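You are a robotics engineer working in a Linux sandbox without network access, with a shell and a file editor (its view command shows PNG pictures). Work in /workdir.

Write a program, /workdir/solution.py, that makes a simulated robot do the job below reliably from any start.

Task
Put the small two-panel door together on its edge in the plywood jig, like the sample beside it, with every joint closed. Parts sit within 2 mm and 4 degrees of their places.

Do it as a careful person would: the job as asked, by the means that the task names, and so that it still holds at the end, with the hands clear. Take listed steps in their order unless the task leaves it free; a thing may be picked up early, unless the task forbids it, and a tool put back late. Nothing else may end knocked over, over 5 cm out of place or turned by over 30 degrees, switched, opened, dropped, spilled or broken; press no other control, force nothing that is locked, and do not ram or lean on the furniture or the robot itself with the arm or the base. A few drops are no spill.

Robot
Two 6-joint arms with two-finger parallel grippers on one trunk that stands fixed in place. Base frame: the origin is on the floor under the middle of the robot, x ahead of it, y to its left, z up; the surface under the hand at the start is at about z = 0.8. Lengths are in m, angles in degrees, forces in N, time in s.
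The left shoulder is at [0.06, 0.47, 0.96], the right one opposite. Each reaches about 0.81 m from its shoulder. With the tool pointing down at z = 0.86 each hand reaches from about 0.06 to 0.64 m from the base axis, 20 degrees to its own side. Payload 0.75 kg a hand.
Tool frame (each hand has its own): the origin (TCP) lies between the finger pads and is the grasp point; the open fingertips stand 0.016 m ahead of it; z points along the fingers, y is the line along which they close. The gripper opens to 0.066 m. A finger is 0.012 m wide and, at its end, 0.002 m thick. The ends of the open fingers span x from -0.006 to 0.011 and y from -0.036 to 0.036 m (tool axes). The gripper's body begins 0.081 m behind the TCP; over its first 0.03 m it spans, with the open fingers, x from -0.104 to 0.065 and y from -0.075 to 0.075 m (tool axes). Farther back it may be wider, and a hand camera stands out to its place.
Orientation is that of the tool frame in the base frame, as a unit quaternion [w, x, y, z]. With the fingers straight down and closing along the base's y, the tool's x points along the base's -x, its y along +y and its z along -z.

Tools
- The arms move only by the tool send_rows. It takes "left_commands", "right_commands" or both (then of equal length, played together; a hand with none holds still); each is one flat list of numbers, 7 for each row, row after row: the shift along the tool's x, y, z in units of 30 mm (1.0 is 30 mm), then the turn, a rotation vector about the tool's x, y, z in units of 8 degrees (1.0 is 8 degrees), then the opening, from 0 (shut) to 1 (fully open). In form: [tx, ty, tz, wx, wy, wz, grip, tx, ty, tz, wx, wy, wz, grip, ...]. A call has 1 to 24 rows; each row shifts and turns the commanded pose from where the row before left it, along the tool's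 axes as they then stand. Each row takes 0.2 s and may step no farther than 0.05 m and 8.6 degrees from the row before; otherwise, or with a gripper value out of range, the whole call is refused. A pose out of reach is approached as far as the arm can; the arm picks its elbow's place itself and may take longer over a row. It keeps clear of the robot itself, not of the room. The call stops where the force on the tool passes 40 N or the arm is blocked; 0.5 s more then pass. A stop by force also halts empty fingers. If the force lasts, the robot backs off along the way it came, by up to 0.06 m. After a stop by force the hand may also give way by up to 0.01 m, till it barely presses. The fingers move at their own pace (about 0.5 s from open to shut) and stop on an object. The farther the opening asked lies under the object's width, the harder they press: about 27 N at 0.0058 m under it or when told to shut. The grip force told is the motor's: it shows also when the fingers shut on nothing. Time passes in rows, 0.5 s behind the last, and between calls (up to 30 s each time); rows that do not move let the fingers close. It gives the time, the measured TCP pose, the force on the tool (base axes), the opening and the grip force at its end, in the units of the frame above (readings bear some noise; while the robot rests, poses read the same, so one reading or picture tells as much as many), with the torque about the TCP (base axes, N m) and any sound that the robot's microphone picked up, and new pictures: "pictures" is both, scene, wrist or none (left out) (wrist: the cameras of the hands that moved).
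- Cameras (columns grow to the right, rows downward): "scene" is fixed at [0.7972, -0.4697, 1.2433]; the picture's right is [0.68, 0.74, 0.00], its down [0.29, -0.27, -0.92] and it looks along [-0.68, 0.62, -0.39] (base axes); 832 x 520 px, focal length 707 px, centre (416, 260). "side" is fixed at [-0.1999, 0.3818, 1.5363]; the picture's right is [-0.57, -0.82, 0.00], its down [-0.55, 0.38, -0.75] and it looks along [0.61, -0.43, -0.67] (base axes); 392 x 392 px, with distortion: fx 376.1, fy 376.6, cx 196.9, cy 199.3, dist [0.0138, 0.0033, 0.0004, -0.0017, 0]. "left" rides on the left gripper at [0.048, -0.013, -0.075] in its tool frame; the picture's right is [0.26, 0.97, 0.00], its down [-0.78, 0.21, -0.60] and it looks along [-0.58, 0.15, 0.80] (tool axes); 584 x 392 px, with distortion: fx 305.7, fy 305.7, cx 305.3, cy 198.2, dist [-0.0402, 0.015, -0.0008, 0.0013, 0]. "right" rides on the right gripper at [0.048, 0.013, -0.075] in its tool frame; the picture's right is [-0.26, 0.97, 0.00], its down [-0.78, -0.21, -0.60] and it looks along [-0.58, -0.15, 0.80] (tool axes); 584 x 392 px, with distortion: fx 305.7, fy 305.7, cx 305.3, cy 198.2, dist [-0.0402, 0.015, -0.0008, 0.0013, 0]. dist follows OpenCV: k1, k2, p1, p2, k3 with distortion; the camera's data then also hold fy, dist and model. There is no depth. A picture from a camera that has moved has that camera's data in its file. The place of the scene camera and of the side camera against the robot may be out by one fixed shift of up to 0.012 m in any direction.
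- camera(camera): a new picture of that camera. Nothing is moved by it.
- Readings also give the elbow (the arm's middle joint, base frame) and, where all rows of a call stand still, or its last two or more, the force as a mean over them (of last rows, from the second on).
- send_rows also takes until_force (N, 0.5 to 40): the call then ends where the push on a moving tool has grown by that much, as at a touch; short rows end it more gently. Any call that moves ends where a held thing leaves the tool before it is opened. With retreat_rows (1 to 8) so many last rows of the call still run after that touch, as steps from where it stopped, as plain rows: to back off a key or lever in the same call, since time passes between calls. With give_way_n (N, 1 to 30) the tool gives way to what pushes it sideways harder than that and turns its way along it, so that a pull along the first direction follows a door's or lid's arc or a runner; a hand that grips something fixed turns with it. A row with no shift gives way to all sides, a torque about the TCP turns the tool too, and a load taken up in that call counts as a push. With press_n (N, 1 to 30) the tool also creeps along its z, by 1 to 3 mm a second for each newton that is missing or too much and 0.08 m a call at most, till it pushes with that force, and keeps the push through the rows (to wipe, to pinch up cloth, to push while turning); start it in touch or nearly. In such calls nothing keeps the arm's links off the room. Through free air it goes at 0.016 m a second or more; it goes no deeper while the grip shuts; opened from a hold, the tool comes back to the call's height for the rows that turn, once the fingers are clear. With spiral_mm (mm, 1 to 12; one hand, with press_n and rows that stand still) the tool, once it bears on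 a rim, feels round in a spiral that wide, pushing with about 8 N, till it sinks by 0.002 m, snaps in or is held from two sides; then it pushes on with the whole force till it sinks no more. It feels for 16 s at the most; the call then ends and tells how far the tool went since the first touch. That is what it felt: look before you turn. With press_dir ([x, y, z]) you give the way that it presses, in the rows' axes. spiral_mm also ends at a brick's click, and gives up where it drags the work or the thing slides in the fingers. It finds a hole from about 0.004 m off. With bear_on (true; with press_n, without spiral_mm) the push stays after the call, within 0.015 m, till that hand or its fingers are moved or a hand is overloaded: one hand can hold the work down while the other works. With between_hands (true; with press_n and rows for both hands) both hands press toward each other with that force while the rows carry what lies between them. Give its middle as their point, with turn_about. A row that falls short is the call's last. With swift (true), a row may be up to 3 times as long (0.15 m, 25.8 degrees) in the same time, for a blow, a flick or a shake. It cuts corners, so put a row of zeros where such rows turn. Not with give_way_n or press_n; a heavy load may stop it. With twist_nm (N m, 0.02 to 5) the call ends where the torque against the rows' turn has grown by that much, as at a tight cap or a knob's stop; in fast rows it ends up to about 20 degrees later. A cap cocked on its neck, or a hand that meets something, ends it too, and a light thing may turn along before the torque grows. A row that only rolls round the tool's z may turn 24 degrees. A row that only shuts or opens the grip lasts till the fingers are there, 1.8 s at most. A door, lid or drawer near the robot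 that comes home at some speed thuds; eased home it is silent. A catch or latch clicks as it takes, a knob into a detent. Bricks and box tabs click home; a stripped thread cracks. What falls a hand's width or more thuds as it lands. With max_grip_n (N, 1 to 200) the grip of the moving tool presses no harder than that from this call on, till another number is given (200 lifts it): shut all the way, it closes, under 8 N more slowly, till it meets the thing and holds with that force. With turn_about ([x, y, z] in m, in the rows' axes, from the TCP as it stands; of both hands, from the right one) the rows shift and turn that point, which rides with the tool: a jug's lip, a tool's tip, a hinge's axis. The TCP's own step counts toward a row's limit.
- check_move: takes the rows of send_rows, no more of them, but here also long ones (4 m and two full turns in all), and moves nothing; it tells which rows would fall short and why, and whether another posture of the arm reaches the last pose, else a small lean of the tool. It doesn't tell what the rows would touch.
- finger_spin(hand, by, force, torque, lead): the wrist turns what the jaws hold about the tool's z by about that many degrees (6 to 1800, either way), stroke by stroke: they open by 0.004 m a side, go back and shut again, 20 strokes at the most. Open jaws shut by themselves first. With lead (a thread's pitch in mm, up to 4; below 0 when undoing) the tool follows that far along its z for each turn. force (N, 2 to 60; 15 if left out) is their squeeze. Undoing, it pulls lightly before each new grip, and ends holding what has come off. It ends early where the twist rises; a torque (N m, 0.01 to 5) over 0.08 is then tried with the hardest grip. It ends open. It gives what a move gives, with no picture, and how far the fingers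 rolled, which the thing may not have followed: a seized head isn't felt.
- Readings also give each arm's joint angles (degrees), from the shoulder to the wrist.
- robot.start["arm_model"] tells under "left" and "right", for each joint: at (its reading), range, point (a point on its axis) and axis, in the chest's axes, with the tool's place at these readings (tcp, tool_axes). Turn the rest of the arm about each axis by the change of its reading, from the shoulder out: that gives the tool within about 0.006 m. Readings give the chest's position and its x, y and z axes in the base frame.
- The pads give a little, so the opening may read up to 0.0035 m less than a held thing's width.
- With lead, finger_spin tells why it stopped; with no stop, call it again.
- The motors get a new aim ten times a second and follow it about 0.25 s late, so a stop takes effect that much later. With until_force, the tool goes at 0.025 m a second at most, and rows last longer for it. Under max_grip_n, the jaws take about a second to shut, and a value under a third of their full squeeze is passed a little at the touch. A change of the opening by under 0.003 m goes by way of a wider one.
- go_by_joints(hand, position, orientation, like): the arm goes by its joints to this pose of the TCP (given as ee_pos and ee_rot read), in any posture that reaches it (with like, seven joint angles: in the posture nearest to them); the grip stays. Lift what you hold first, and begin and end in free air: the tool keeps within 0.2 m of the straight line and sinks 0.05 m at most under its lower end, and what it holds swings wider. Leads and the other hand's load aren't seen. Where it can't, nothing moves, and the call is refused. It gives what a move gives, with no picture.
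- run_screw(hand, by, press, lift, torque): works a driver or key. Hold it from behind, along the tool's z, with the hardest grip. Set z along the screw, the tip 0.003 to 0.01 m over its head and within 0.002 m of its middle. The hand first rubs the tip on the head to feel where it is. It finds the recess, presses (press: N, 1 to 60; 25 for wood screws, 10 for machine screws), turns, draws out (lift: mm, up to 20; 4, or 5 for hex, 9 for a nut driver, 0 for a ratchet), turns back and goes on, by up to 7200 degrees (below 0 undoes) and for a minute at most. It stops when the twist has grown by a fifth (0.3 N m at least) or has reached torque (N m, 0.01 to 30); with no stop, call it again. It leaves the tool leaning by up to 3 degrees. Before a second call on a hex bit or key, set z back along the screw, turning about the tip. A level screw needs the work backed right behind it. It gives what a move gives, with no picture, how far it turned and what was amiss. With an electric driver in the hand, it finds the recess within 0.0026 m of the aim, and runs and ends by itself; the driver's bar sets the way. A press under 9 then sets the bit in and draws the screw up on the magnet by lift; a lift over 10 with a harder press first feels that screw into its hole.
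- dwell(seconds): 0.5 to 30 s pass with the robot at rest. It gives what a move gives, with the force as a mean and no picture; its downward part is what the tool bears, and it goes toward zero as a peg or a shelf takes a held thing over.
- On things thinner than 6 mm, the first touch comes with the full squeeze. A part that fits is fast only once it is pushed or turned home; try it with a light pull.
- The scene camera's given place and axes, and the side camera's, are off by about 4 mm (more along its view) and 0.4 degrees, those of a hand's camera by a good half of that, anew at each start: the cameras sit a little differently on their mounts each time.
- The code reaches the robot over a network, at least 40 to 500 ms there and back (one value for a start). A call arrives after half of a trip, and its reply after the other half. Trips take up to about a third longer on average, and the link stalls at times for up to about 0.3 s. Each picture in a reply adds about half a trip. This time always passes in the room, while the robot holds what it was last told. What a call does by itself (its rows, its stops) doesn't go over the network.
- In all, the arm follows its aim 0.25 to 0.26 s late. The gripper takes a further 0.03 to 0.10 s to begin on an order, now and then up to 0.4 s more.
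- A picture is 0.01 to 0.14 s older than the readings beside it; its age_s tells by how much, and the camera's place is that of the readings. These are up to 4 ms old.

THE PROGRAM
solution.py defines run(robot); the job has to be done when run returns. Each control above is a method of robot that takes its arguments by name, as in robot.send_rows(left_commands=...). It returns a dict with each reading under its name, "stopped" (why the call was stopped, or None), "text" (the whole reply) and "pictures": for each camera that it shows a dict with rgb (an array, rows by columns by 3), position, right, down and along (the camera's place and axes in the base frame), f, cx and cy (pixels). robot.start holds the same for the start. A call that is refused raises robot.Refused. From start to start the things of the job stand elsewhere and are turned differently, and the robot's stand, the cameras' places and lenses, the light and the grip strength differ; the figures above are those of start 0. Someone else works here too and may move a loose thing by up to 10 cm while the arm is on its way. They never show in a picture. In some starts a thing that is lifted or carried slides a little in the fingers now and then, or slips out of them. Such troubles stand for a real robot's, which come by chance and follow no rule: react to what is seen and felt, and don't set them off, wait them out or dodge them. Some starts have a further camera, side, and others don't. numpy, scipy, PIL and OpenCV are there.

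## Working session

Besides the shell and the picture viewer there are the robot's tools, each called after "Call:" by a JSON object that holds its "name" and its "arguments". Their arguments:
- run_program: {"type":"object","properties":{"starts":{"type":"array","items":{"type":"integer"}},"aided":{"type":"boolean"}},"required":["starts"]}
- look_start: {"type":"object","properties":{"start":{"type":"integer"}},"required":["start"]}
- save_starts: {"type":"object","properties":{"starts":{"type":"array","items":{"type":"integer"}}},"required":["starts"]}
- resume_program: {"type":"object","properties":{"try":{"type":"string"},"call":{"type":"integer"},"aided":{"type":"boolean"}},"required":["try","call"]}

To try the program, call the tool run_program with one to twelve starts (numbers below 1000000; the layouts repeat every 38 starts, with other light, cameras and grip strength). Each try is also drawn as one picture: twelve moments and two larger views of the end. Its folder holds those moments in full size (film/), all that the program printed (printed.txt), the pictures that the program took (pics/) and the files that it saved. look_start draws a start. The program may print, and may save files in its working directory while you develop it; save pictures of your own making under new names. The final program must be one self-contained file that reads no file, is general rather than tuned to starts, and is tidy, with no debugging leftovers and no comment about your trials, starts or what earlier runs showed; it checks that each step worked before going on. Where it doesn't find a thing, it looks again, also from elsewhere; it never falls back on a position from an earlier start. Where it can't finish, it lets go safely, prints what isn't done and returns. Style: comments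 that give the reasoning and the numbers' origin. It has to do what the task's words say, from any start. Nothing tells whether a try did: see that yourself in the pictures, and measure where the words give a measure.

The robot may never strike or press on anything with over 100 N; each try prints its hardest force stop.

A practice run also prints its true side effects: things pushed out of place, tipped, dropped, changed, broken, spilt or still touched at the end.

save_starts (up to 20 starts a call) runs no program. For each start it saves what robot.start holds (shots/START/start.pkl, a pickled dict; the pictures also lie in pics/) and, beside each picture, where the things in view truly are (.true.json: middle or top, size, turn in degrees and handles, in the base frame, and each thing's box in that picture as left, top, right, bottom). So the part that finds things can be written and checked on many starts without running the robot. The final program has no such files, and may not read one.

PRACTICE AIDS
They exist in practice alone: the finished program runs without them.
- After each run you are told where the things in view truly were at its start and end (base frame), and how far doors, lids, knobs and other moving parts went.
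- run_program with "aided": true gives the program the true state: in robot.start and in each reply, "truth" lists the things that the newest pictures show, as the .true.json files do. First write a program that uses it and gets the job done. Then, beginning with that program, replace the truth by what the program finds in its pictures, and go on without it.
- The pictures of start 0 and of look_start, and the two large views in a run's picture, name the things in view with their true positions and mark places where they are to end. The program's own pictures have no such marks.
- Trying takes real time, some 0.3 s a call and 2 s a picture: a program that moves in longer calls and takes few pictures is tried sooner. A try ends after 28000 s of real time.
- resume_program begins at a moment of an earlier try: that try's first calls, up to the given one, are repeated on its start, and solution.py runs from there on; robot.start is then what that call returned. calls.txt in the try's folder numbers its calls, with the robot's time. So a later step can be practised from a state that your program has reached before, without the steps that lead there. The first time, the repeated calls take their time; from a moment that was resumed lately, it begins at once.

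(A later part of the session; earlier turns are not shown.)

View /workdir/v/a.png

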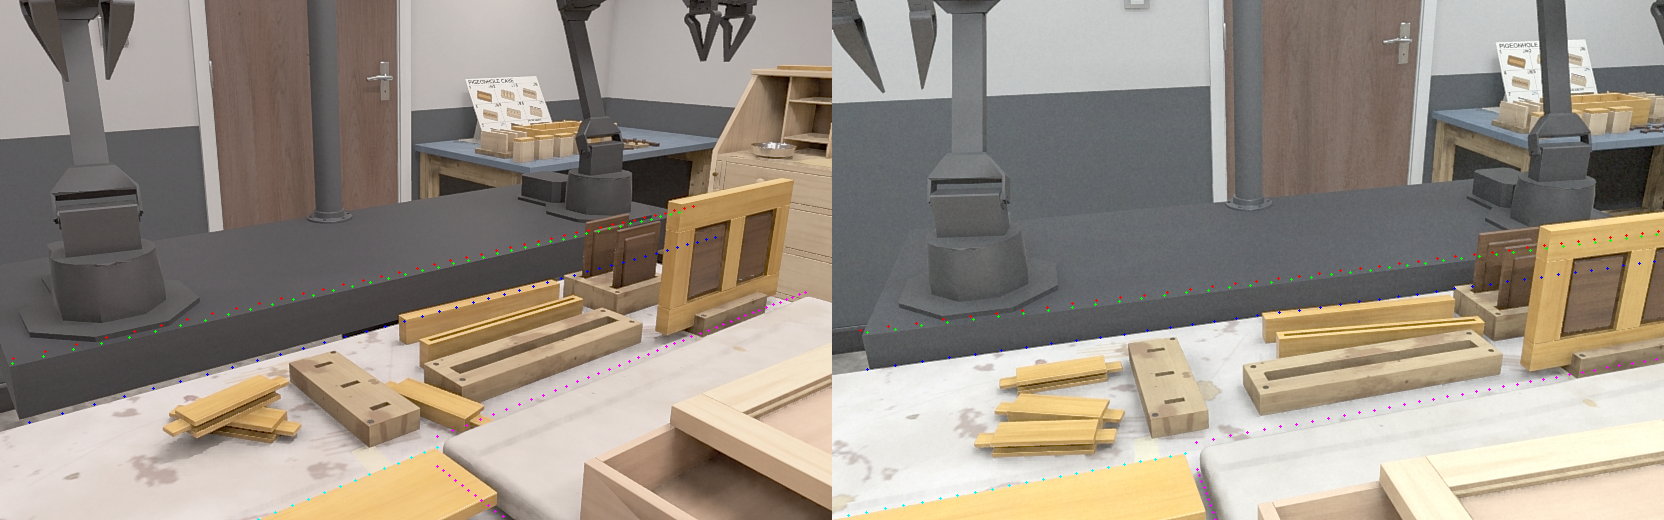

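```bash
cd /workdir; ls; ls dev src runs v | head -120
```

```text
dev
mont.py
pics
runs
shots
solution.py
src
start0
v
dev:
__pycache__
a1.py
ba.py
ba1.pkl
ba12.pkl
ba24.pkl
base0.py
g.py
kin0.py
km.py
km2.py
o1.txt
o12.txt
o24.txt
shapes0.py
vis0.py

runs:
003_start0
004_start1
004_start2
005_start1
005_start12
005_start24
006_start24
007_start1

src:
p1_geometry.py
p2_body.py

v:
a.png
b.png
```

```bash
cd /workdir; cat src/p1_geometry.py; cat src/p2_body.py
```

```text
import itertools

import cv2
import numpy as np
from scipy.spatial.transform import Rotation

MM = 0.001
DEG = np.pi / 180
BENCH = 0.8
EX, EY, EZ = np.eye(3)


class Setback(Exception):
    """A step did not work out; the job looks at things afresh and tries again."""


# --------------------------------------------------------------------------------------
# Poses (4 x 4 matrices; most helpers also take stacks of them)
# --------------------------------------------------------------------------------------

def unit(v):
    return v / np.maximum(np.linalg.norm(v, axis=-1, keepdims=True), 1e-12)


def skew(v):
    return np.cross(np.eye(3), np.asarray(v, float)[..., None, :])


def rot(vector):
    angle = np.linalg.norm(vector, axis=-1)[..., None, None]
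    k = skew(unit(np.asarray(vector, float)))
    return np.eye(3) + np.sin(angle) * k + (1 - np.cos(angle)) * (k @ k)


def pose(R=np.eye(3), p=(0, 0, 0)):
    T = np.zeros(np.broadcast_shapes(np.shape(R)[:-2], np.shape(p)[:-1]) + (4, 4))
    T[..., :3, :3], T[..., :3, 3], T[..., 3, 3] = R, p, 1
    return T


def inverse(T):
    back = np.swapaxes(T[..., :3, :3], -1, -2)
    return pose(back, -(back @ T[..., :3, 3:])[..., 0])


def apply(T, points):
    return points @ np.swapaxes(T[..., :3, :3], -1, -2) + T[..., None, :3, 3]


def moved(T, shift):
    return pose(T[..., :3, :3], T[..., :3, 3] + shift)


def nudge(T, step):
    """Shifts T by step[:3] and turns it about its own origin by step[3:]."""
    return pose(rot(step[..., 3:]) @ T[..., :3, :3], T[..., :3, 3] + step[..., :3])


def step_to(T, goal):
    """The step that nudges T onto goal."""
    turn = Rotation.from_matrix(goal[:3, :3] @ T[:3, :3].T).as_rotvec()
    return np.r_[goal[:3, 3] - T[:3, 3], turn]


def lever(arm):
    """How a point at `arm` from a frame's origin shifts with that frame's step (3 x 6)."""
    return np.concatenate([np.broadcast_to(np.eye(3), np.shape(arm) + (3,)), -skew(arm)], -1)


def spread(mm, degrees):
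    return np.r_[np.ones(3) * mm * MM, np.ones(3) * degrees * DEG]


def box(x, y, z):
    """Low and high corner in metres from three sizes (centred) or ranges in millimetres."""
    return np.array([(-v / 2, v / 2) if np.isscalar(v) else v for v in (x, y, z)], float).T * MM


def skin(boxes, pitch):
    """Points on the faces of boxes, at most `pitch` apart."""
    points = []
    for low, high in boxes:
        axes = [np.linspace(a, b, int(np.ceil((b - a) / pitch)) + 1) for a, b in zip(low, high)]
        grid = np.stack(np.meshgrid(*axes), -1).reshape(-1, 3)
        points.append(grid[((grid == low) | (grid == high)).any(1)])
    return np.concatenate(points)


def distance(points, solids):
    """Signed distance of points to the nearest of solids, a list of (boxes, pose)."""
    flat = np.float32(points).reshape(-1, 3)
    nearest = np.full(len(flat), 1, np.float32)
    for boxes, T in solids:
        local = np.float32(T[:3, :3].T) @ (flat - np.float32(T[:3, 3])).T
        for low, high in np.float32(boxes):
            out = np.maximum(low[:, None] - local, local - high[:, None])
            beyond = np.maximum(out, 0)
            gap = np.sqrt((beyond * beyond).sum(0)) + np.minimum(out.max(0), 0)
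            nearest = np.minimum(nearest, gap)
    return nearest.reshape(np.shape(points)[:-1])


def cast(eye, rays, solids):
    """For rays eye + t * ray: the t at which each first meets a solid, and which one."""
    depth, which = np.full(len(rays), np.inf), np.full(len(rays), -1)

    def entry(origin, slope, low, high):
        a, b = (low - origin)[:, None] * slope, (high - origin)[:, None] * slope
        near, far = np.minimum(a, b).max(0), np.maximum(a, b).min(0)
        return np.where((near < far) & (near > 0), near, np.inf)

    for n, (boxes, T) in enumerate(solids):
        origin, slope = (eye - T[:3, 3]) @ T[:3, :3], 1 / (T[:3, :3].T @ rays.T + 1e-12)
        low, high = boxes[:, 0].min(0), boxes[:, 1].max(0)
        within = ((low < origin) & (origin < high)).all()
        k = np.flatnonzero(within | (entry(origin, slope, low, high) < depth))
        if len(k):
            t = np.min([entry(origin, slope[:, k], *b) for b in boxes], 0)
            nearer = t < depth[k]
            depth[k[nearer]], which[k[nearer]] = t[nearer], n
    return depth, which


# --------------------------------------------------------------------------------------
# The shapes of the parts and fixtures
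# --------------------------------------------------------------------------------------

class Shape:
    """Boxes minus holes, with sample points every 1.5 mm along all outer edges.

    Rounded edges show `ease` mm inside the sharp ones.
    """

    def __init__(self, wood, solids, holes=(), ease=0.0):
        self.wood, self.ease, self.bulk = wood, ease * MM, np.array(solids)
        self.half = np.abs(self.bulk).max((0, 1))
        self.skin = skin(solids, 12 * MM)
        self.corners = skin(solids, 1.0)
        cuts = [np.unique(np.round([b[:, k] for b in [*solids, *holes]], 7)) for k in range(3)]
        cells = np.stack(np.meshgrid(*[(c[1:] + c[:-1]) / 2 for c in cuts], indexing="ij"), -1)
        full = np.zeros(cells.shape[:3], bool)
        for group, value in ((solids, True), (holes, False)):
            for low, high in group:
                full[((cells > low) & (cells < high)).all(-1)] = value
        self.boxes = np.array(list(self._merge(cuts, full)))
        rows = np.array(list(self._edges(cuts, full)))
        points, self.along, self.face_a, self.face_b = np.split(rows[:, :12], 4, 1)
        self.points = points - self.ease * (self.face_a + self.face_b)
        self.edge, self.rank = rows[:, 12:14].T.astype(int)
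        self.to_corner = rows[:, 14]

    @staticmethod
    def _merge(cuts, full):
        """Covers the full cells with few boxes, each grown as far as it goes."""
        todo = full.copy()
        while todo.any():
            low = np.argwhere(todo)[0]
            high = low + 1
            for k, (end, way) in itertools.product(range(3), ((high, 1), (low, -1))):
                while low[k] >= 0 and high[k] <= full.shape[k] \
                        and full[tuple(map(slice, low, high))].all():
                    end[k] += way
                end[k] -= way
            todo[tuple(map(slice, low, high))] = False
            yield [[cuts[k][end[k]] for k in range(3)] for end in (low, high)]

    @staticmethod
    def _edges(cuts, full):
        """An outer edge runs where just one of the four cells round a grid line is full."""
        axes, padded, number = np.eye(3), np.pad(full, 1), 0
        for k, a, b in ((0, 1, 2), (1, 2, 0), (2, 0, 1)):
            for i, j, c in itertools.product(range(len(cuts[a])), range(len(cuts[b])), range(4)):
                four = padded.transpose(a, b, k)[i:i + 2, j:j + 2].reshape(4, -1)
                ends = np.flatnonzero(np.diff(np.int8(four[c] & (four.sum(0) == 1))))
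                for start, stop in cuts[k][ends].reshape(-1, 2):
                    count, number = int((stop - start) / (1.5 * MM)), number + 1
                    for n in range(count):
                        s = (stop - start) * (n + 0.5) / count
                        point = axes[a] * cuts[a][i] + axes[b] * cuts[b][j] + axes[k] * (start + s)
                        yield [*point, *axes[k], *axes[a] * (1 - 2 * (c // 2)),
                               *axes[b] * (1 - 2 * (c % 2)), number, n - count // 2,
                               min(s, stop - start - s)]


# Sizes in mm, measured from the hand cameras' pictures to about 0.2 mm. Every part's axes
# are those it has in the door: x along the stiles, y through the door, z up. The grooves
# are 6.4 wide for tenons and panel tongues of about 5.3, which leaves half a millimetre a side.
GROOVE = 6.4
STILE = Shape("maple", [box(260, 18, 35)],
              [box(244.4, GROOVE, (9.3, 17.5))]
              + [box(x, GROOVE, (-2.5, 17.5)) for x in ((-122.2, -102.8), 18.6, (102.8, 122.2))])
END_RAIL = Shape("maple", [box(35, 18, 100), box(18.4, 5.2, 138)],
                 [box((9.2, 17.5), GROOVE, 100)], ease=0.35)
CROSS_RAIL = Shape("maple", [box(34, 18, 100), box(17.6, 5.2, 138)],
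                   [box(x, GROOVE, 100) for x in ((8.8, 17), (-17, -8.8))], ease=0.35)
PANEL = Shape("walnut", [box(93, 5.3, 115), box(68.5, 13, 90.5)], ease=0.3)
JIG = Shape("ply", [box(296, 67.4, (0, 27.6))], [box(261.6, 20, (8, 27.6))], ease=0.15)
PANEL_RACK = Shape("ply", [box(125, 100, (0, 35.8))],
                   [box(96.3, y, (4, 35.8)) for y in ((-35.2, -20.8), (20.8, 35.2))], ease=0.15)
RAIL_RACK = Shape("ply", [box(170, 60, (0, 23.8))],
                  [box((x - 3.8, x + 3.8), 21, (4, 23.8)) for x in (-58, 0, 58)], ease=0.15)
SAMPLE = Shape("maple", [box(260, 18, (12, 182))],
               [box(x, y, (47, 147)) for x in ((-95, -17), (17, 95)) for y in ((-9, -3), (3, 9))],
               ease=0.1)
SLAT = Shape("maple", [box(540, 80, (22, 34))], ease=0.2)
RAILS = (END_RAIL, CROSS_RAIL)


# --------------------------------------------------------------------------------------
# The arm's kinematics and outline
# --------------------------------------------------------------------------------------

# From robot.start["arm_model"]: upper arm (with its crank), forearm, wrist centre to TCP.
# Both arms are described with the right one's joint signs, from the shoulder.
UPPER, CRANK, FOREARM, HAND = 0.30585, 11.227 * DEG, 0.3, 0.2
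TOOL_AT_ZERO = rot(90 * DEG * EY)
# Joint ranges less a margin; the elbow stays bent and the wrist off its singular straight.
JOINT_RANGE = np.array([[-165, -90, 26, -165, 14, -168], [165, 66, 168, 165, 121, 168]]) * DEG


def links(q):
    """Elbow, wrist centre, tool pose and joint axes for joint angles q (..., 6)."""
    def turn(axis, angle):
        return rot(angle[..., None] * axis)

    waist = turn(EZ, q[..., 0])
    elbow = (waist @ turn(EY, q[..., 1] + CRANK))[..., 2] * UPPER
    forearm = waist @ turn(EY, q[..., 1] + q[..., 2] - 90 * DEG)
    wrist = elbow + forearm[..., 0] * FOREARM
    hand = forearm @ turn(EX, q[..., 3]) @ turn(EY, q[..., 4])
    tool = pose(hand @ turn(EX, q[..., 5]) @ TOOL_AT_ZERO, wrist + hand[..., 0] * HAND)
    axes = [waist[..., 2], waist[..., 1], waist[..., 1], forearm[..., 0], hand[..., 1], hand[..., 0]]
    return elbow, wrist, tool, axes


def forward(q):
    return links(q)[2]


def jacobian(q):
    elbow, wrist, tool, axes = links(q)
    arms = tool[:3, 3] - np.array([0 * elbow, 0 * elbow, elbow, wrist, wrist, wrist])
    return np.c_[np.cross(axes, arms), axes].T


def joints_for(T):
    """Joint angles for tool poses; beyond its reach the arm comes out straight."""
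    wrist = T[..., :3, 3] - T[..., :3, 2] * HAND
    waist, out = np.arctan2(wrist[..., 1], wrist[..., 0]), np.hypot(wrist[..., 0], wrist[..., 1])
    cosine = ((wrist * wrist).sum(-1) - UPPER ** 2 - FOREARM ** 2) / (2 * UPPER * FOREARM)
    bend = np.arccos(np.clip(cosine, -1, 1))
    lean = np.arctan2(out, wrist[..., 2]) \
        - np.arctan2(FOREARM * np.sin(bend), UPPER + FOREARM * np.cos(bend))
    forearm = rot(waist[..., None] * EZ) @ rot((lean + bend - 90 * DEG)[..., None] * EY)
    M = np.swapaxes(forearm, -1, -2) @ T[..., :3, :3] @ TOOL_AT_ZERO.T
    return np.stack([waist, lean - CRANK, bend + CRANK, np.arctan2(M[..., 1, 0], -M[..., 2, 0]),
                     np.arccos(np.clip(M[..., 0, 0], -1, 1)),
                     np.arctan2(M[..., 0, 1], M[..., 0, 2])], -1)


def leeway(q):
    """How far the joint nearest to the end of its range is from it."""
    return np.minimum(q - JOINT_RANGE[0], JOINT_RANGE[1] - q).min(-1)


OPEN = 66 * MM
TIP = 16 * MM
# The gripper's outline in tool axes (mm), from the task's figures and side-on pictures of it.
# A finger's cross-sections: z, x from and to, and y from and to beyond half the opening.
FINGER = np.array([[16, -3, 8, 0, 2.5], [11, -5, 10, 0.4, 4.5], [5, -7, 12, 0.9, 7],
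                   [-3, -10, 15, 1.5, 10], [-13, -14, 18, 2.3, 14], [-27, -20, 24, 3.4, 20],
                   [-44, -28, 30, 4.8, 26], [-58, -24, 24, 6, 27], [-75, -21, 21, 6, 27]]) * MM
# The fingers' rail, the motor, the housing on -x, the hand camera on +x and the wrist.
HOUSING = np.array([box((-37, 21), 152, (-98, -74)), box((-39, 20), 64, (-145, -98)),
                    box((-113, -39), 54, (-138, -92)), box((21, 65), 50, (-94, -70)),
                    box(60, 60, (-200, -145))])
HOUSING_SKIN = skin(HOUSING, 26 * MM)
LINK_RADIUS = 42 * MM


def finger_points(gap):
    return np.array([(x, side * (gap / 2 + y), z) for z, x0, x1, y0, y1 in FINGER
                     for x in (x0, (x0 + x1) / 2, x1) for y in (y0, y1) for side in (1, -1)])


def gripper_points(gap):
    return np.r_[finger_points(gap), HOUSING_SKIN]


def gripper_boxes(gap):
    boxes = list(HOUSING)
    for (a, b), side in itertools.product(zip(FINGER, FINGER[1:]), (1, -1)):
        _, x0, x1, y0, y1 = (a + b) / 2
        inner, outer = side * (gap / 2 + y0), side * (gap / 2 + y1)
        boxes.append([[x0, min(inner, outer), b[0]], [x1, max(inner, outer), a[0]]])
    return np.array(boxes)
```

```bash
cd /workdir; cat dev/base0.py dev/vis0.py dev/ba.py; cat solution.py
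```

```text
import numpy as np, pickle, time, os, sys
from scipy.spatial.transform import Rotation as Rot
LOG=[]
def log(*a): print(*a,file=open('log.txt','a'))
def q2R(q): return Rot.from_quat([q[1],q[2],q[3],q[0]]).as_matrix()
def R2q(R):
    q=Rot.from_matrix(R).as_quat(); return [float(q[3]),float(q[0]),float(q[1]),float(q[2])]
def rv(v): return Rot.from_rotvec(v).as_matrix()
def Rz(d): return rv([0,0,np.radians(d)])
def Ry(d): return rv([0,np.radians(d),0])
def Rx(d): return rv([np.radians(d),0,0])
DOWN=np.diag([-1.,1,-1])
class Bot:
    def __init__(s,robot):
        s.r=robot; s.last=robot.start; LOG.append(('start',{},robot.start))
        s.cmd={h:(np.array(s.last[h+'_ee_pos']),q2R(s.last[h+'_ee_rot'])) for h in('left','right')}
        s.grip={'left':1.,'right':1.}
    def call(s,name,**kw):
        o=getattr(s.r,name)(**kw); LOG.append((name,kw,o))
        if 'left_ee_pos' in o or 'right_ee_pos' in o: s.last={**s.last,**o}
        return o
    def pose(s,h): return np.array(s.last[h+'_ee_pos']),q2R(s.last[h+'_ee_rot'])
    def move(s,h,p,R,grip=None,step=0.03,astep=8,still=0,**kw):
        p0,R0=s.cmd[h]; p=np.array(p,float)
        if grip is not None: s.grip[h]=grip
        w=Rot.from_matrix(R0.T@R).as_rotvec()
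        n=max(1,int(np.ceil(max(np.linalg.norm(p-p0)/step,np.degrees(np.linalg.norm(w))/astep))))
        rows=[]
        for i in range(n):
            Ri=R0@rv(w*i/n)
            rows.append(list(Ri.T@(p-p0)/n/0.03)+list(np.degrees(w)/n/8)+[s.grip[h]])
        rows+=[[0]*6+[s.grip[h]]]*still
        for k in range(0,len(rows),24):
            kk=dict(kw)
            if k+24<len(rows): kk.pop('pictures',None)
            o=s.call('send_rows',**{h+'_commands':[float(x) for r in rows[k:k+24] for x in r]},**kk)
            if o['stopped']: print('STOP',o['stopped']); break
        s.cmd[h]=(p,R)
        pm,Rm=s.pose(h)
        log(h,'t',o['t'],'err mm',np.round((pm-p)*1e3,1),'deg',np.round(np.degrees(Rot.from_matrix(Rm@R.T).as_rotvec()),2),'F',o[h+'_ft_force'],'gap',o[h+'_finger_gap'],o[h+'_joint angles'])
        return o
def save(): pickle.dump(LOG,open('log.pkl','wb'))
def truth(b,name): return [t for t in b.r.start['truth'] if t['name']==name]
import numpy as np, cv2, pickle
from scipy.spatial.transform import Rotation as Rot
def rot(v): return cv2.Rodrigues(np.asarray(v,float))[0]
def rotvec(R): return Rot.from_matrix(R).as_rotvec()
def pose(R=np.eye(3),p=(0,0,0)):
    T=np.eye(4); T[:3,:3]=R; T[:3,3]=p; return T
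def nudge(T,d): return pose(rot(d[3:])@T[:3,:3],T[:3,3]+d[:3])
def diff(A,B): return np.r_[A[:3,3]-B[:3,3],rotvec(A[:3,:3]@B[:3,:3].T)]
def apply(T,X): return X@T[:3,:3].T+T[:3,3]
def box(x,y,z): return np.array([(-v/2,v/2) if np.isscalar(v) else v for v in (x,y,z)],float).T/1000
class Shape:
    def __init__(s,wood,solids,holes=(),ease=0):
        s.wood=wood; s.ease=ease/1000
        cuts=[np.unique(np.round([b[:,k] for b in [*solids,*holes]],7)) for k in range(3)]; s.cuts=cuts
        mid=np.stack(np.meshgrid(*[(c[1:]+c[:-1])/2 for c in cuts],indexing='ij'),-1)
        inside=lambda bs: np.any([((mid>b[0])&(mid<b[1])).all(-1) for b in bs]+[np.zeros(mid.shape[:3],bool)],0)
        full=inside(solids)&~inside(holes)
        todo=full.copy(); boxes=[]
        while todo.any():
            lo=np.argwhere(todo)[0]; hi=lo+1
            for k in range(3):
                for end,step in((hi,1),(lo,-1)):
                    while True:
                        end[k]+=step
                        if lo[k]<0 or hi[k]>full.shape[k] or not full[tuple(map(slice,lo,hi))].all(): end[k]-=step; break
            todo[tuple(map(slice,lo,hi))]=False
            boxes.append([[cuts[k][e[k]] for k in range(3)] for e in(lo,hi)])
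        s.boxes=np.array(boxes); s.hull=np.array([s.boxes[:,0].min(0),s.boxes[:,1].max(0)])
        rows=[]; E=np.eye(3); pad=np.pad(full,1); s.edges=[]
        for k in range(3):
            a,b=(k+1)%3,(k+2)%3; g=pad.transpose(a,b,k)
            for i in range(len(cuts[a])):
                for j in range(len(cuts[b])):
                    quad=g[i:i+2,j:j+2].reshape(4,-1)
                    for c in range(4):
                        run=np.flatnonzero(np.diff((quad[c]&(quad.sum(0)==1)).astype(int)))
                        for m,n in run.reshape(-1,2):
                            lo,hi=cuts[k][m],cuts[k][n]; cnt=int((hi-lo)/0.0015)
                            for idx in range(cnt):
                                X=E[a]*cuts[a][i]+E[b]*cuts[b][j]+E[k]*(lo+(hi-lo)*(idx+.5)/cnt)
                                rows.append([*X,*E[k],*E[a]*(1-2*(c//2)),*E[b]*(1-2*(c%2)),len(s.edges),idx-cnt//2,(hi-lo)*min(idx+.5,cnt-idx-.5)/cnt])
                            s.edges.append((a,i,b,j))
        rows=np.array(rows)
        s.X,s.t,s.n1,s.n2=np.split(rows[:,:12],4,1); s.edge,s.idx=rows[:,12:14].T.astype(int); s.end=rows[:,14]; s.X=s.X-s.ease*(s.n1+s.n2)
def hits(o,d,boxes):
    """entry parameter of rays o+t d into boxes (inf when missed)"""
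    inv=1/np.where(d==0,1e-12,d)[:,None]
    a=(boxes[:,0]-o)*inv; b=(boxes[:,1]-o)*inv
    near=np.minimum(a,b).max(-1); far=np.maximum(a,b).min(-1)
    return np.where((near<far)&(far>0),near,np.inf).min(-1)
def cast(eye,d,things):
    best=np.full(len(d),np.inf); who=np.full(len(d),-1)
    for n,(sh,T) in enumerate(things):
        o=(eye-T[:3,3])@T[:3,:3]; dl=d@T[:3,:3]
        k=np.flatnonzero(hits(o,dl,sh.hull[None])<best)
        t=hits(o,dl[k],sh.boxes); m=t<best[k]; best[k[m]]=t[m]; who[k[m]]=n
    return best,who
class View:
    def __init__(s,pic,hand=False):
        s.rgb=pic['rgb']; s.h,s.w=s.rgb.shape[:2]
        s.f=np.array([pic['f'],pic.get('fy',pic['f'])]); s.c=np.array([pic['cx'],pic['cy']])-0.5
        s.dist=np.array(pic.get('dist',np.zeros(5)),float)
        U,_,V=np.linalg.svd(np.array([pic['right'],pic['down'],pic['along']]).T)
        s.T=pose(U@V,pic['position']); s.T0=s.T.copy()
        im=cv2.GaussianBlur(s.rgb.astype(np.float32),(0,0),0.7)
        mix=np.float32([[1/3,1/3,1/3],[1,0,-1],[-.5,1,-.5]])
        s.im=im@mix.T
        lum=cv2.GaussianBlur(s.im[...,0],(0,0),1.5)+25
        gx,gy=[cv2.Sobel(s.im,cv2.CV_32F,*k,scale=1/8)/lum[...,None] for k in((1,0),(0,1))]
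        a,b,c=(gx*gx).sum(-1),(gy*gy).sum(-1),(gx*gy).sum(-1)
        ang=0.5*np.arctan2(2*c,a-b); mag=np.sqrt((a+b)/2+np.hypot((a-b)/2,c))
        e=cv2.Canny(np.int16(mag*np.cos(ang)*2000),np.int16(mag*np.sin(ang)*2000),60,120,L2gradient=True)>0
        s.hidden=np.zeros((s.h,s.w),bool)
        if hand:
            dark=(im.max(-1)<90)&(im.max(-1)-im.min(-1)<6+0.22*im.max(-1))
            dark=cv2.morphologyEx(dark.astype(np.uint8),cv2.MORPH_OPEN,np.ones((7,7)))
            s.hidden=cv2.dilate(dark,np.ones((9,9)))>0
        e&=~s.hidden; s.e=e
        s.dt=np.stack([cv2.distanceTransform(np.uint8(~(e&(np.cos(2*(ang-k*np.pi/12))>np.cos(np.radians(30))))),cv2.DIST_L2,3) for k in range(12)])
    def project(s,X):
        Y=(X-s.T[:3,3])@s.T[:3,:3]; z=np.maximum(Y[...,2:],1e-3); x=np.clip(Y[...,:2]/z,-1.6,1.6)
        k1,k2,p1,p2,_=s.dist; r=(x*x).sum(-1,keepdims=True)
        x=x*(1+k1*r+k2*r*r+2*(x*[p2,p1]).sum(-1,keepdims=True))+r*[p2,p1]
        return x*s.f+s.c
    def rays(s,u):
        K=np.array([[s.f[0],0,s.c[0]],[0,s.f[1],s.c[1]],[0,0,1]])
        x=cv2.undistortPoints(np.array(u,float).reshape(-1,1,2),K,s.dist)[:,0]
        return np.c_[x,np.ones(len(x))]@s.T[:3,:3].T
    def jac(s,X):
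        return np.stack([s.project(X+e)-s.project(X-e) for e in np.eye(3)*1e-5],-1)/2e-5
    def sees(s,u):
        ok=(u>3).all(-1)&(u[...,0]<s.w-4)&(u[...,1]<s.h-4); k=np.where(ok[...,None],u+.5,0).astype(int)
        return ok&~s.hidden[k[...,1],k[...,0]]
def samples(v,sh,T,things,gap=4,mask=True):
    eye=v.T[:3,3]; R=T[:3,:3]; X=apply(T,sh.X); d=eye-X; r=np.linalg.norm(d,axis=1)
    c1,c2=((sh.n1@R.T)*d).sum(1)/r,((sh.n2@R.T)*d).sum(1)/r
    k=np.flatnonzero(((c1>0.02)|(c2>0.02))&(d@v.T[:3,2]<-0.03))
    u=v.project(X[k]); t=v.project(X[k]+sh.t[k]@R.T*1e-3)-u; px=np.linalg.norm(t,axis=1)+1e-9
    ok=(sh.idx[k]%np.maximum(1,np.round(gap/(1.5*px))).astype(int)==0)&(sh.end[k]*1e3*px>2)
    if mask: ok&=v.sees(u)
    k,u,t=k[ok],u[ok],t[ok]/px[ok,None]
    ok=cast(eye,X[k]+(sh.n1+sh.n2)[k]@R.T*(2e-4+sh.ease)-eye,things)[0]>1
    return k[ok],u[ok],t[ok][:,::-1]*[1,-1]
def peaks(v,u,n,W):
    s=np.arange(-W-2,W+2.1,0.5); t=n[:,::-1]*[1,-1]
    P=0
    for a in(-1.2,0,1.2):
        g=np.float32(u[:,None]+a*t[:,None]+s[:,None]*n[:,None]); P=P+cv2.remap(v.im,g[...,0],g[...,1],cv2.INTER_LINEAR,borderMode=cv2.BORDER_REPLICATE)/3
    m=np.linalg.norm(P[:,3:]-P[:,:-3],axis=-1)/1.5; lum=(P[:,3:,0]+P[:,:-3,0])/2+25; s=(s[3:]+s[:-3])/2
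    a,b,c=m[:,:-2],m[:,1:-1],m[:,2:]; rel=b/lum[:,1:-1]
    sc=((b>=a)&(b>c))*np.minimum(rel,0.12)*np.exp(-0.5*(s[1:-1]/W*1.3)**2)*(rel>0.025)
    j=sc.argmax(1); i=np.arange(len(u)); a,b,c=a[i,j],b[i,j],c[i,j]
    return s[1:-1][j]+0.25*(a-c)/np.minimum(a-2*b+c,-1e-6),np.where(sc[i,j]>0,rel[i,j],0)
def draw(v,things,scale=2,color=(0,255,0)):
    im=cv2.resize(v.rgb[...,::-1],None,fx=scale,fy=scale,interpolation=cv2.INTER_CUBIC)
    for sh,T in things:
        for p in samples(v,sh,T,things,3)[1]: cv2.circle(im,tuple(np.round(((p+.5)*scale-.5)*8).astype(int)),5,color,-1,cv2.LINE_AA,3)
    return im
from shapes0 import *
import sys; sys.path.insert(0,'..'); from mont import mont
np.set_printoptions(linewidth=200,suppress=True,precision=2)
rng=np.random.default_rng(0)
def skewJ(X,o):
    r=X-o; J=np.zeros((len(X),3,6)); J[:,:,:3]=np.eye(3)
    J[:,0,4],J[:,0,5],J[:,1,3],J[:,1,5],J[:,2,3],J[:,2,4]=r[:,2],-r[:,1],-r[:,2],r[:,0],r[:,1],-r[:,0]
    return J
def coarse(v,things,sig):
    Xs,us,ns=[],[],[]
    for sh,T in things:
        k,u,n=samples(v,sh,T,things,9,mask=False); Xs.append(apply(T,sh.X[k])); us.append(u); ns.append(n)
    X,u,n=map(np.concatenate,(Xs,us,ns)); ok=(u>-30).all(1)&(u<[v.w+30,v.h+30]).all(1); X,u,n=X[ok],u[ok],n[ok]
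    if len(X)<20: return 0
    k=rng.permutation(len(X))[:300]; X,u,n=X[k],u[k],n[k]
    J=-(v.jac(X)@skewJ(X,v.T[:3,3]))*sig; b=np.round(np.arctan2(n[:,1],n[:,0])/np.pi*12).astype(int)%12
    def score(Z,s):
        U=u+np.einsum('nij,kj->kni',J,Z); vis=v.sees(U); K=np.where(vis[...,None],U+.5,0).astype(int)
        return np.where(vis,np.exp(-0.5*(v.dt[b,K[...,1],K[...,0]]/s)**2),0.35).sum(1)-0.5*(Z*Z).sum(1)
    Z=rng.normal(size=(1500,6)); sp=0.5
    for s in(6,5,4,3,2.5,2,1.5,1.2,1.2):
        sc=score(Z,s); top=Z[np.argsort(-sc)[:40]]; C=np.cov(top.T)*0.4+1e-5*np.eye(6)
        Z=np.r_[top,top[rng.integers(40,size=600)]+rng.multivariate_normal(np.zeros(6),C,600)]
    v.T=nudge(v.T,top[0]*sig); return sc.max()/len(X)
def bundle(views,W,S,Wd,free_shape=False,verbose=True):
    names=list(W); things=[(S[k],T) for k,T in W.values()]
    off={}; n=6*len(views)+6*len(names)
    for k,sh in S.items():
        for a in range(3): off[k,a]=n; n+=len(sh.cuts[a])
    Js,rs,ws,vid=[],[],[],[]
    for vi,v in enumerate(views):
        for oi,(sh,T) in enumerate(things):
            k,u,nn=samples(v,sh,T,things,5)
            if len(k)==0: continue
            r,st=peaks(v,u,nn,Wd); X=apply(T,sh.X[k]); g=np.einsum('ni,nij->nj',nn,v.jac(X))
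            # drop samples with a close parallel neighbour
            d=u[:,None]-u; dn=np.abs((d*nn[:,None]).sum(-1)); near=((dn<min(Wd+1,4))&(np.linalg.norm(d,axis=-1)<5.5)&(np.abs(nn@nn.T)>0.9)&(sh.edge[k][:,None]!=sh.edge[k])).any(1)
            J=np.zeros((len(k),n),np.float32); J[:,6*vi:6*vi+6]=-np.einsum('nj,njk->nk',g,skewJ(X,v.T[:3,3]))
            o=6*(len(views)+oi); J[:,o:o+6]=np.einsum('nj,njk->nk',g,skewJ(X,T[:3,3]))
            gl=g@T[:3,:3]; E=np.array(sh.edges)[sh.edge[k]]; key=W[names[oi]][0]; O=np.array([off[key,a] for a in range(3)]); I=np.arange(len(k))
            J[I,O[E[:,0]]+E[:,1]]=gl[I,E[:,0]]; J[I,O[E[:,2]]+E[:,3]]=gl[I,E[:,2]]
            low=np.where(X[:,2]<0.802,0.1,1)
            w=(st>0)*~near*np.minimum(st/0.08,1)*low/(0.09+0.06*np.bincount(sh.edge[k])[sh.edge[k]]/2)
            import scipy.sparse as sp
            Js.append(sp.csr_matrix(J)); rs.append(r); ws.append(w); vid.append(np.full(len(k),vi))
    J=sp.vstack(Js).astype(float); r=np.concatenate(rs); w=np.concatenate(ws); vid=np.concatenate(vid)
    P=np.full(n,1e16 if not free_shape else 1/0.002**2); x0=np.zeros(n)
    for vi,v in enumerate(views): P[6*vi:6*vi+6]=1/np.array([.02]*3+[.1]*3)**2; x0[6*vi:6*vi+6]=diff(v.T0,v.T)
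    for oi,nm in enumerate(names):
        o=6*(len(views)+oi); fix=nm in('jig','prack','rrack')
        P[o:o+6]=1/np.array([.01,.01,1e-5,1e-5,1e-5,.05] if fix else [3e-4,3e-4,1e-4,.002,.002,.006])**2
        if nm.startswith('panel'): P[o+3:o+5]=1/.02**2
        if nm.startswith('sample'): P[o:o+6]=1/np.array([1e-4,1e-4,1e-4,.001,.001,.001])**2
        x0[o:o+6]=diff(W0[nm],W[nm][1])
    for k in('jig','prack','rrack'): P[off[k,2]]=1e16
    x=np.zeros(n)
    for it in range(6):
        e=r-J@x; c=max(Wd*(0.8-0.1*it),1.0); ww=w*np.maximum(1-(e/c)**2,0)**2
        H=(J.T@sp.diags(ww)@J).toarray()+np.diag(P); x=np.linalg.solve(H,J.T@(ww*r)+P*x0)
    e=r-J@x; C=np.linalg.inv(H)
    for vi,v in enumerate(views):
        v.T=nudge(v.T,x[6*vi:6*vi+6]); m=(vid==vi)&(w>0); v.q=np.mean(np.abs(e[m])<0.7) if m.any() else 0; v.n=m.sum(); v.C=C[6*vi:6*vi+6,6*vi:6*vi+6]; v.H=H[6*vi:6*vi+6,6*vi:6*vi+6]
    for oi,nm in enumerate(names): o=6*(len(views)+oi); W[nm][1]=nudge(W[nm][1],x[o:o+6])
    if verbose: print('W',Wd,'inl',np.mean(np.abs(e[w>0])<0.7).round(3),'mad',np.median(np.abs(e[w>0])).round(3))
    if free_shape:
        for k,sh in S.items():
            for a in range(3):
                sl=slice(off[k,a],off[k,a]+len(sh.cuts[a])); ok=np.sqrt(np.diag(C)[sl])<0.0013
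                print(k,'xyz'[a],' '.join(f'{c*1e3:.1f}>{(c+d)*1e3:.2f}' if g else f'({c*1e3:.1f})' for c,d,g in zip(sh.cuts[a],x[sl],ok)))
if __name__=='__main__':
    s=sys.argv[1]; S=make()
    st,rec=pickle.load(open(f'../runs/005_start{s}/rec.pkl','rb'))
    W=world(st['truth'],S)
    for k,x in W.items():
        if k.startswith('stile'): x[1][2,3]=0.8175
    views=[]
    for h,q,o in rec:
        for c,p in o['pictures'].items():
            v=View(p,c!='scene'); v.o={k:x for k,x in o.items() if k!='pictures'}; v.cam=c; v.qc=q; views.append(v)
    W0={k:x[1].copy() for k,x in W.items()}
    try:
        Ts,W=pickle.load(open(f'ba{s}.pkl','rb'))[:2]
        for v,T in zip(views,Ts): v.T=T
        first=False
    except FileNotFoundError: first=True
    th=lambda:[(S[k],T) for k,T in W.values()]
    if first:
        for v in views:
            coarse(v,th(),np.array([.008]*3+[.05]*3)*(0.6 if v.cam=='scene' else 1)); coarse(v,th(),np.array([.004]*3+[.02]*3))
        for Wd in(6,4,3): bundle(views,W,S,Wd)
    for rep in range(2):
        for v in views:
            if getattr(v,'q',1)<0.6:
                v.T=v.T0.copy(); coarse(v,th(),np.array([.008]*3+[.05]*3)); coarse(v,th(),np.array([.004]*3+[.02]*3))
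        for Wd in(4,3): bundle(views,W,S,Wd)
    print(np.array([v.q for v in views]))
    good=[v for v in views if v.q>0.55]
    pickle.dump(([v.T for v in views],W,[(v.cam,v.o,v.qc,v.T0,v.T,v.H,v.q) for v in views]),open(f'ba{s}.pkl','wb'))
    for k,(_,T) in W.items(): print(k,diff(T,W0[k])*[1e3,1e3,1e3,57.3,57.3,57.3],end='; ')
    print()
    mont([draw(v,th(),1) for v in views[:60:7]],3,'../v/a.png')
    bundle(good,W,S,3,True)
import sys; sys.path.insert(0,'/workdir/dev')
from kin0 import *
def run(robot):
    b=Bot(robot); h='right'; c=robot.start['pictures']['scene']
    try:
        b.move('left',[0.3,0.45,1.15],DOWN)
        p=c['position']+0.5*c['along']+0.10*c['down']
        z=c['down']
        for y,g in((c['right'],1),(c['right'],0.),(c['along'],1)):
            R=np.c_[np.cross(y,z),y,z]; R=Rot.from_matrix(R).as_matrix()
            b.move(h,p,R,grip=g,still=3,pictures='both')
    finally: save()
```

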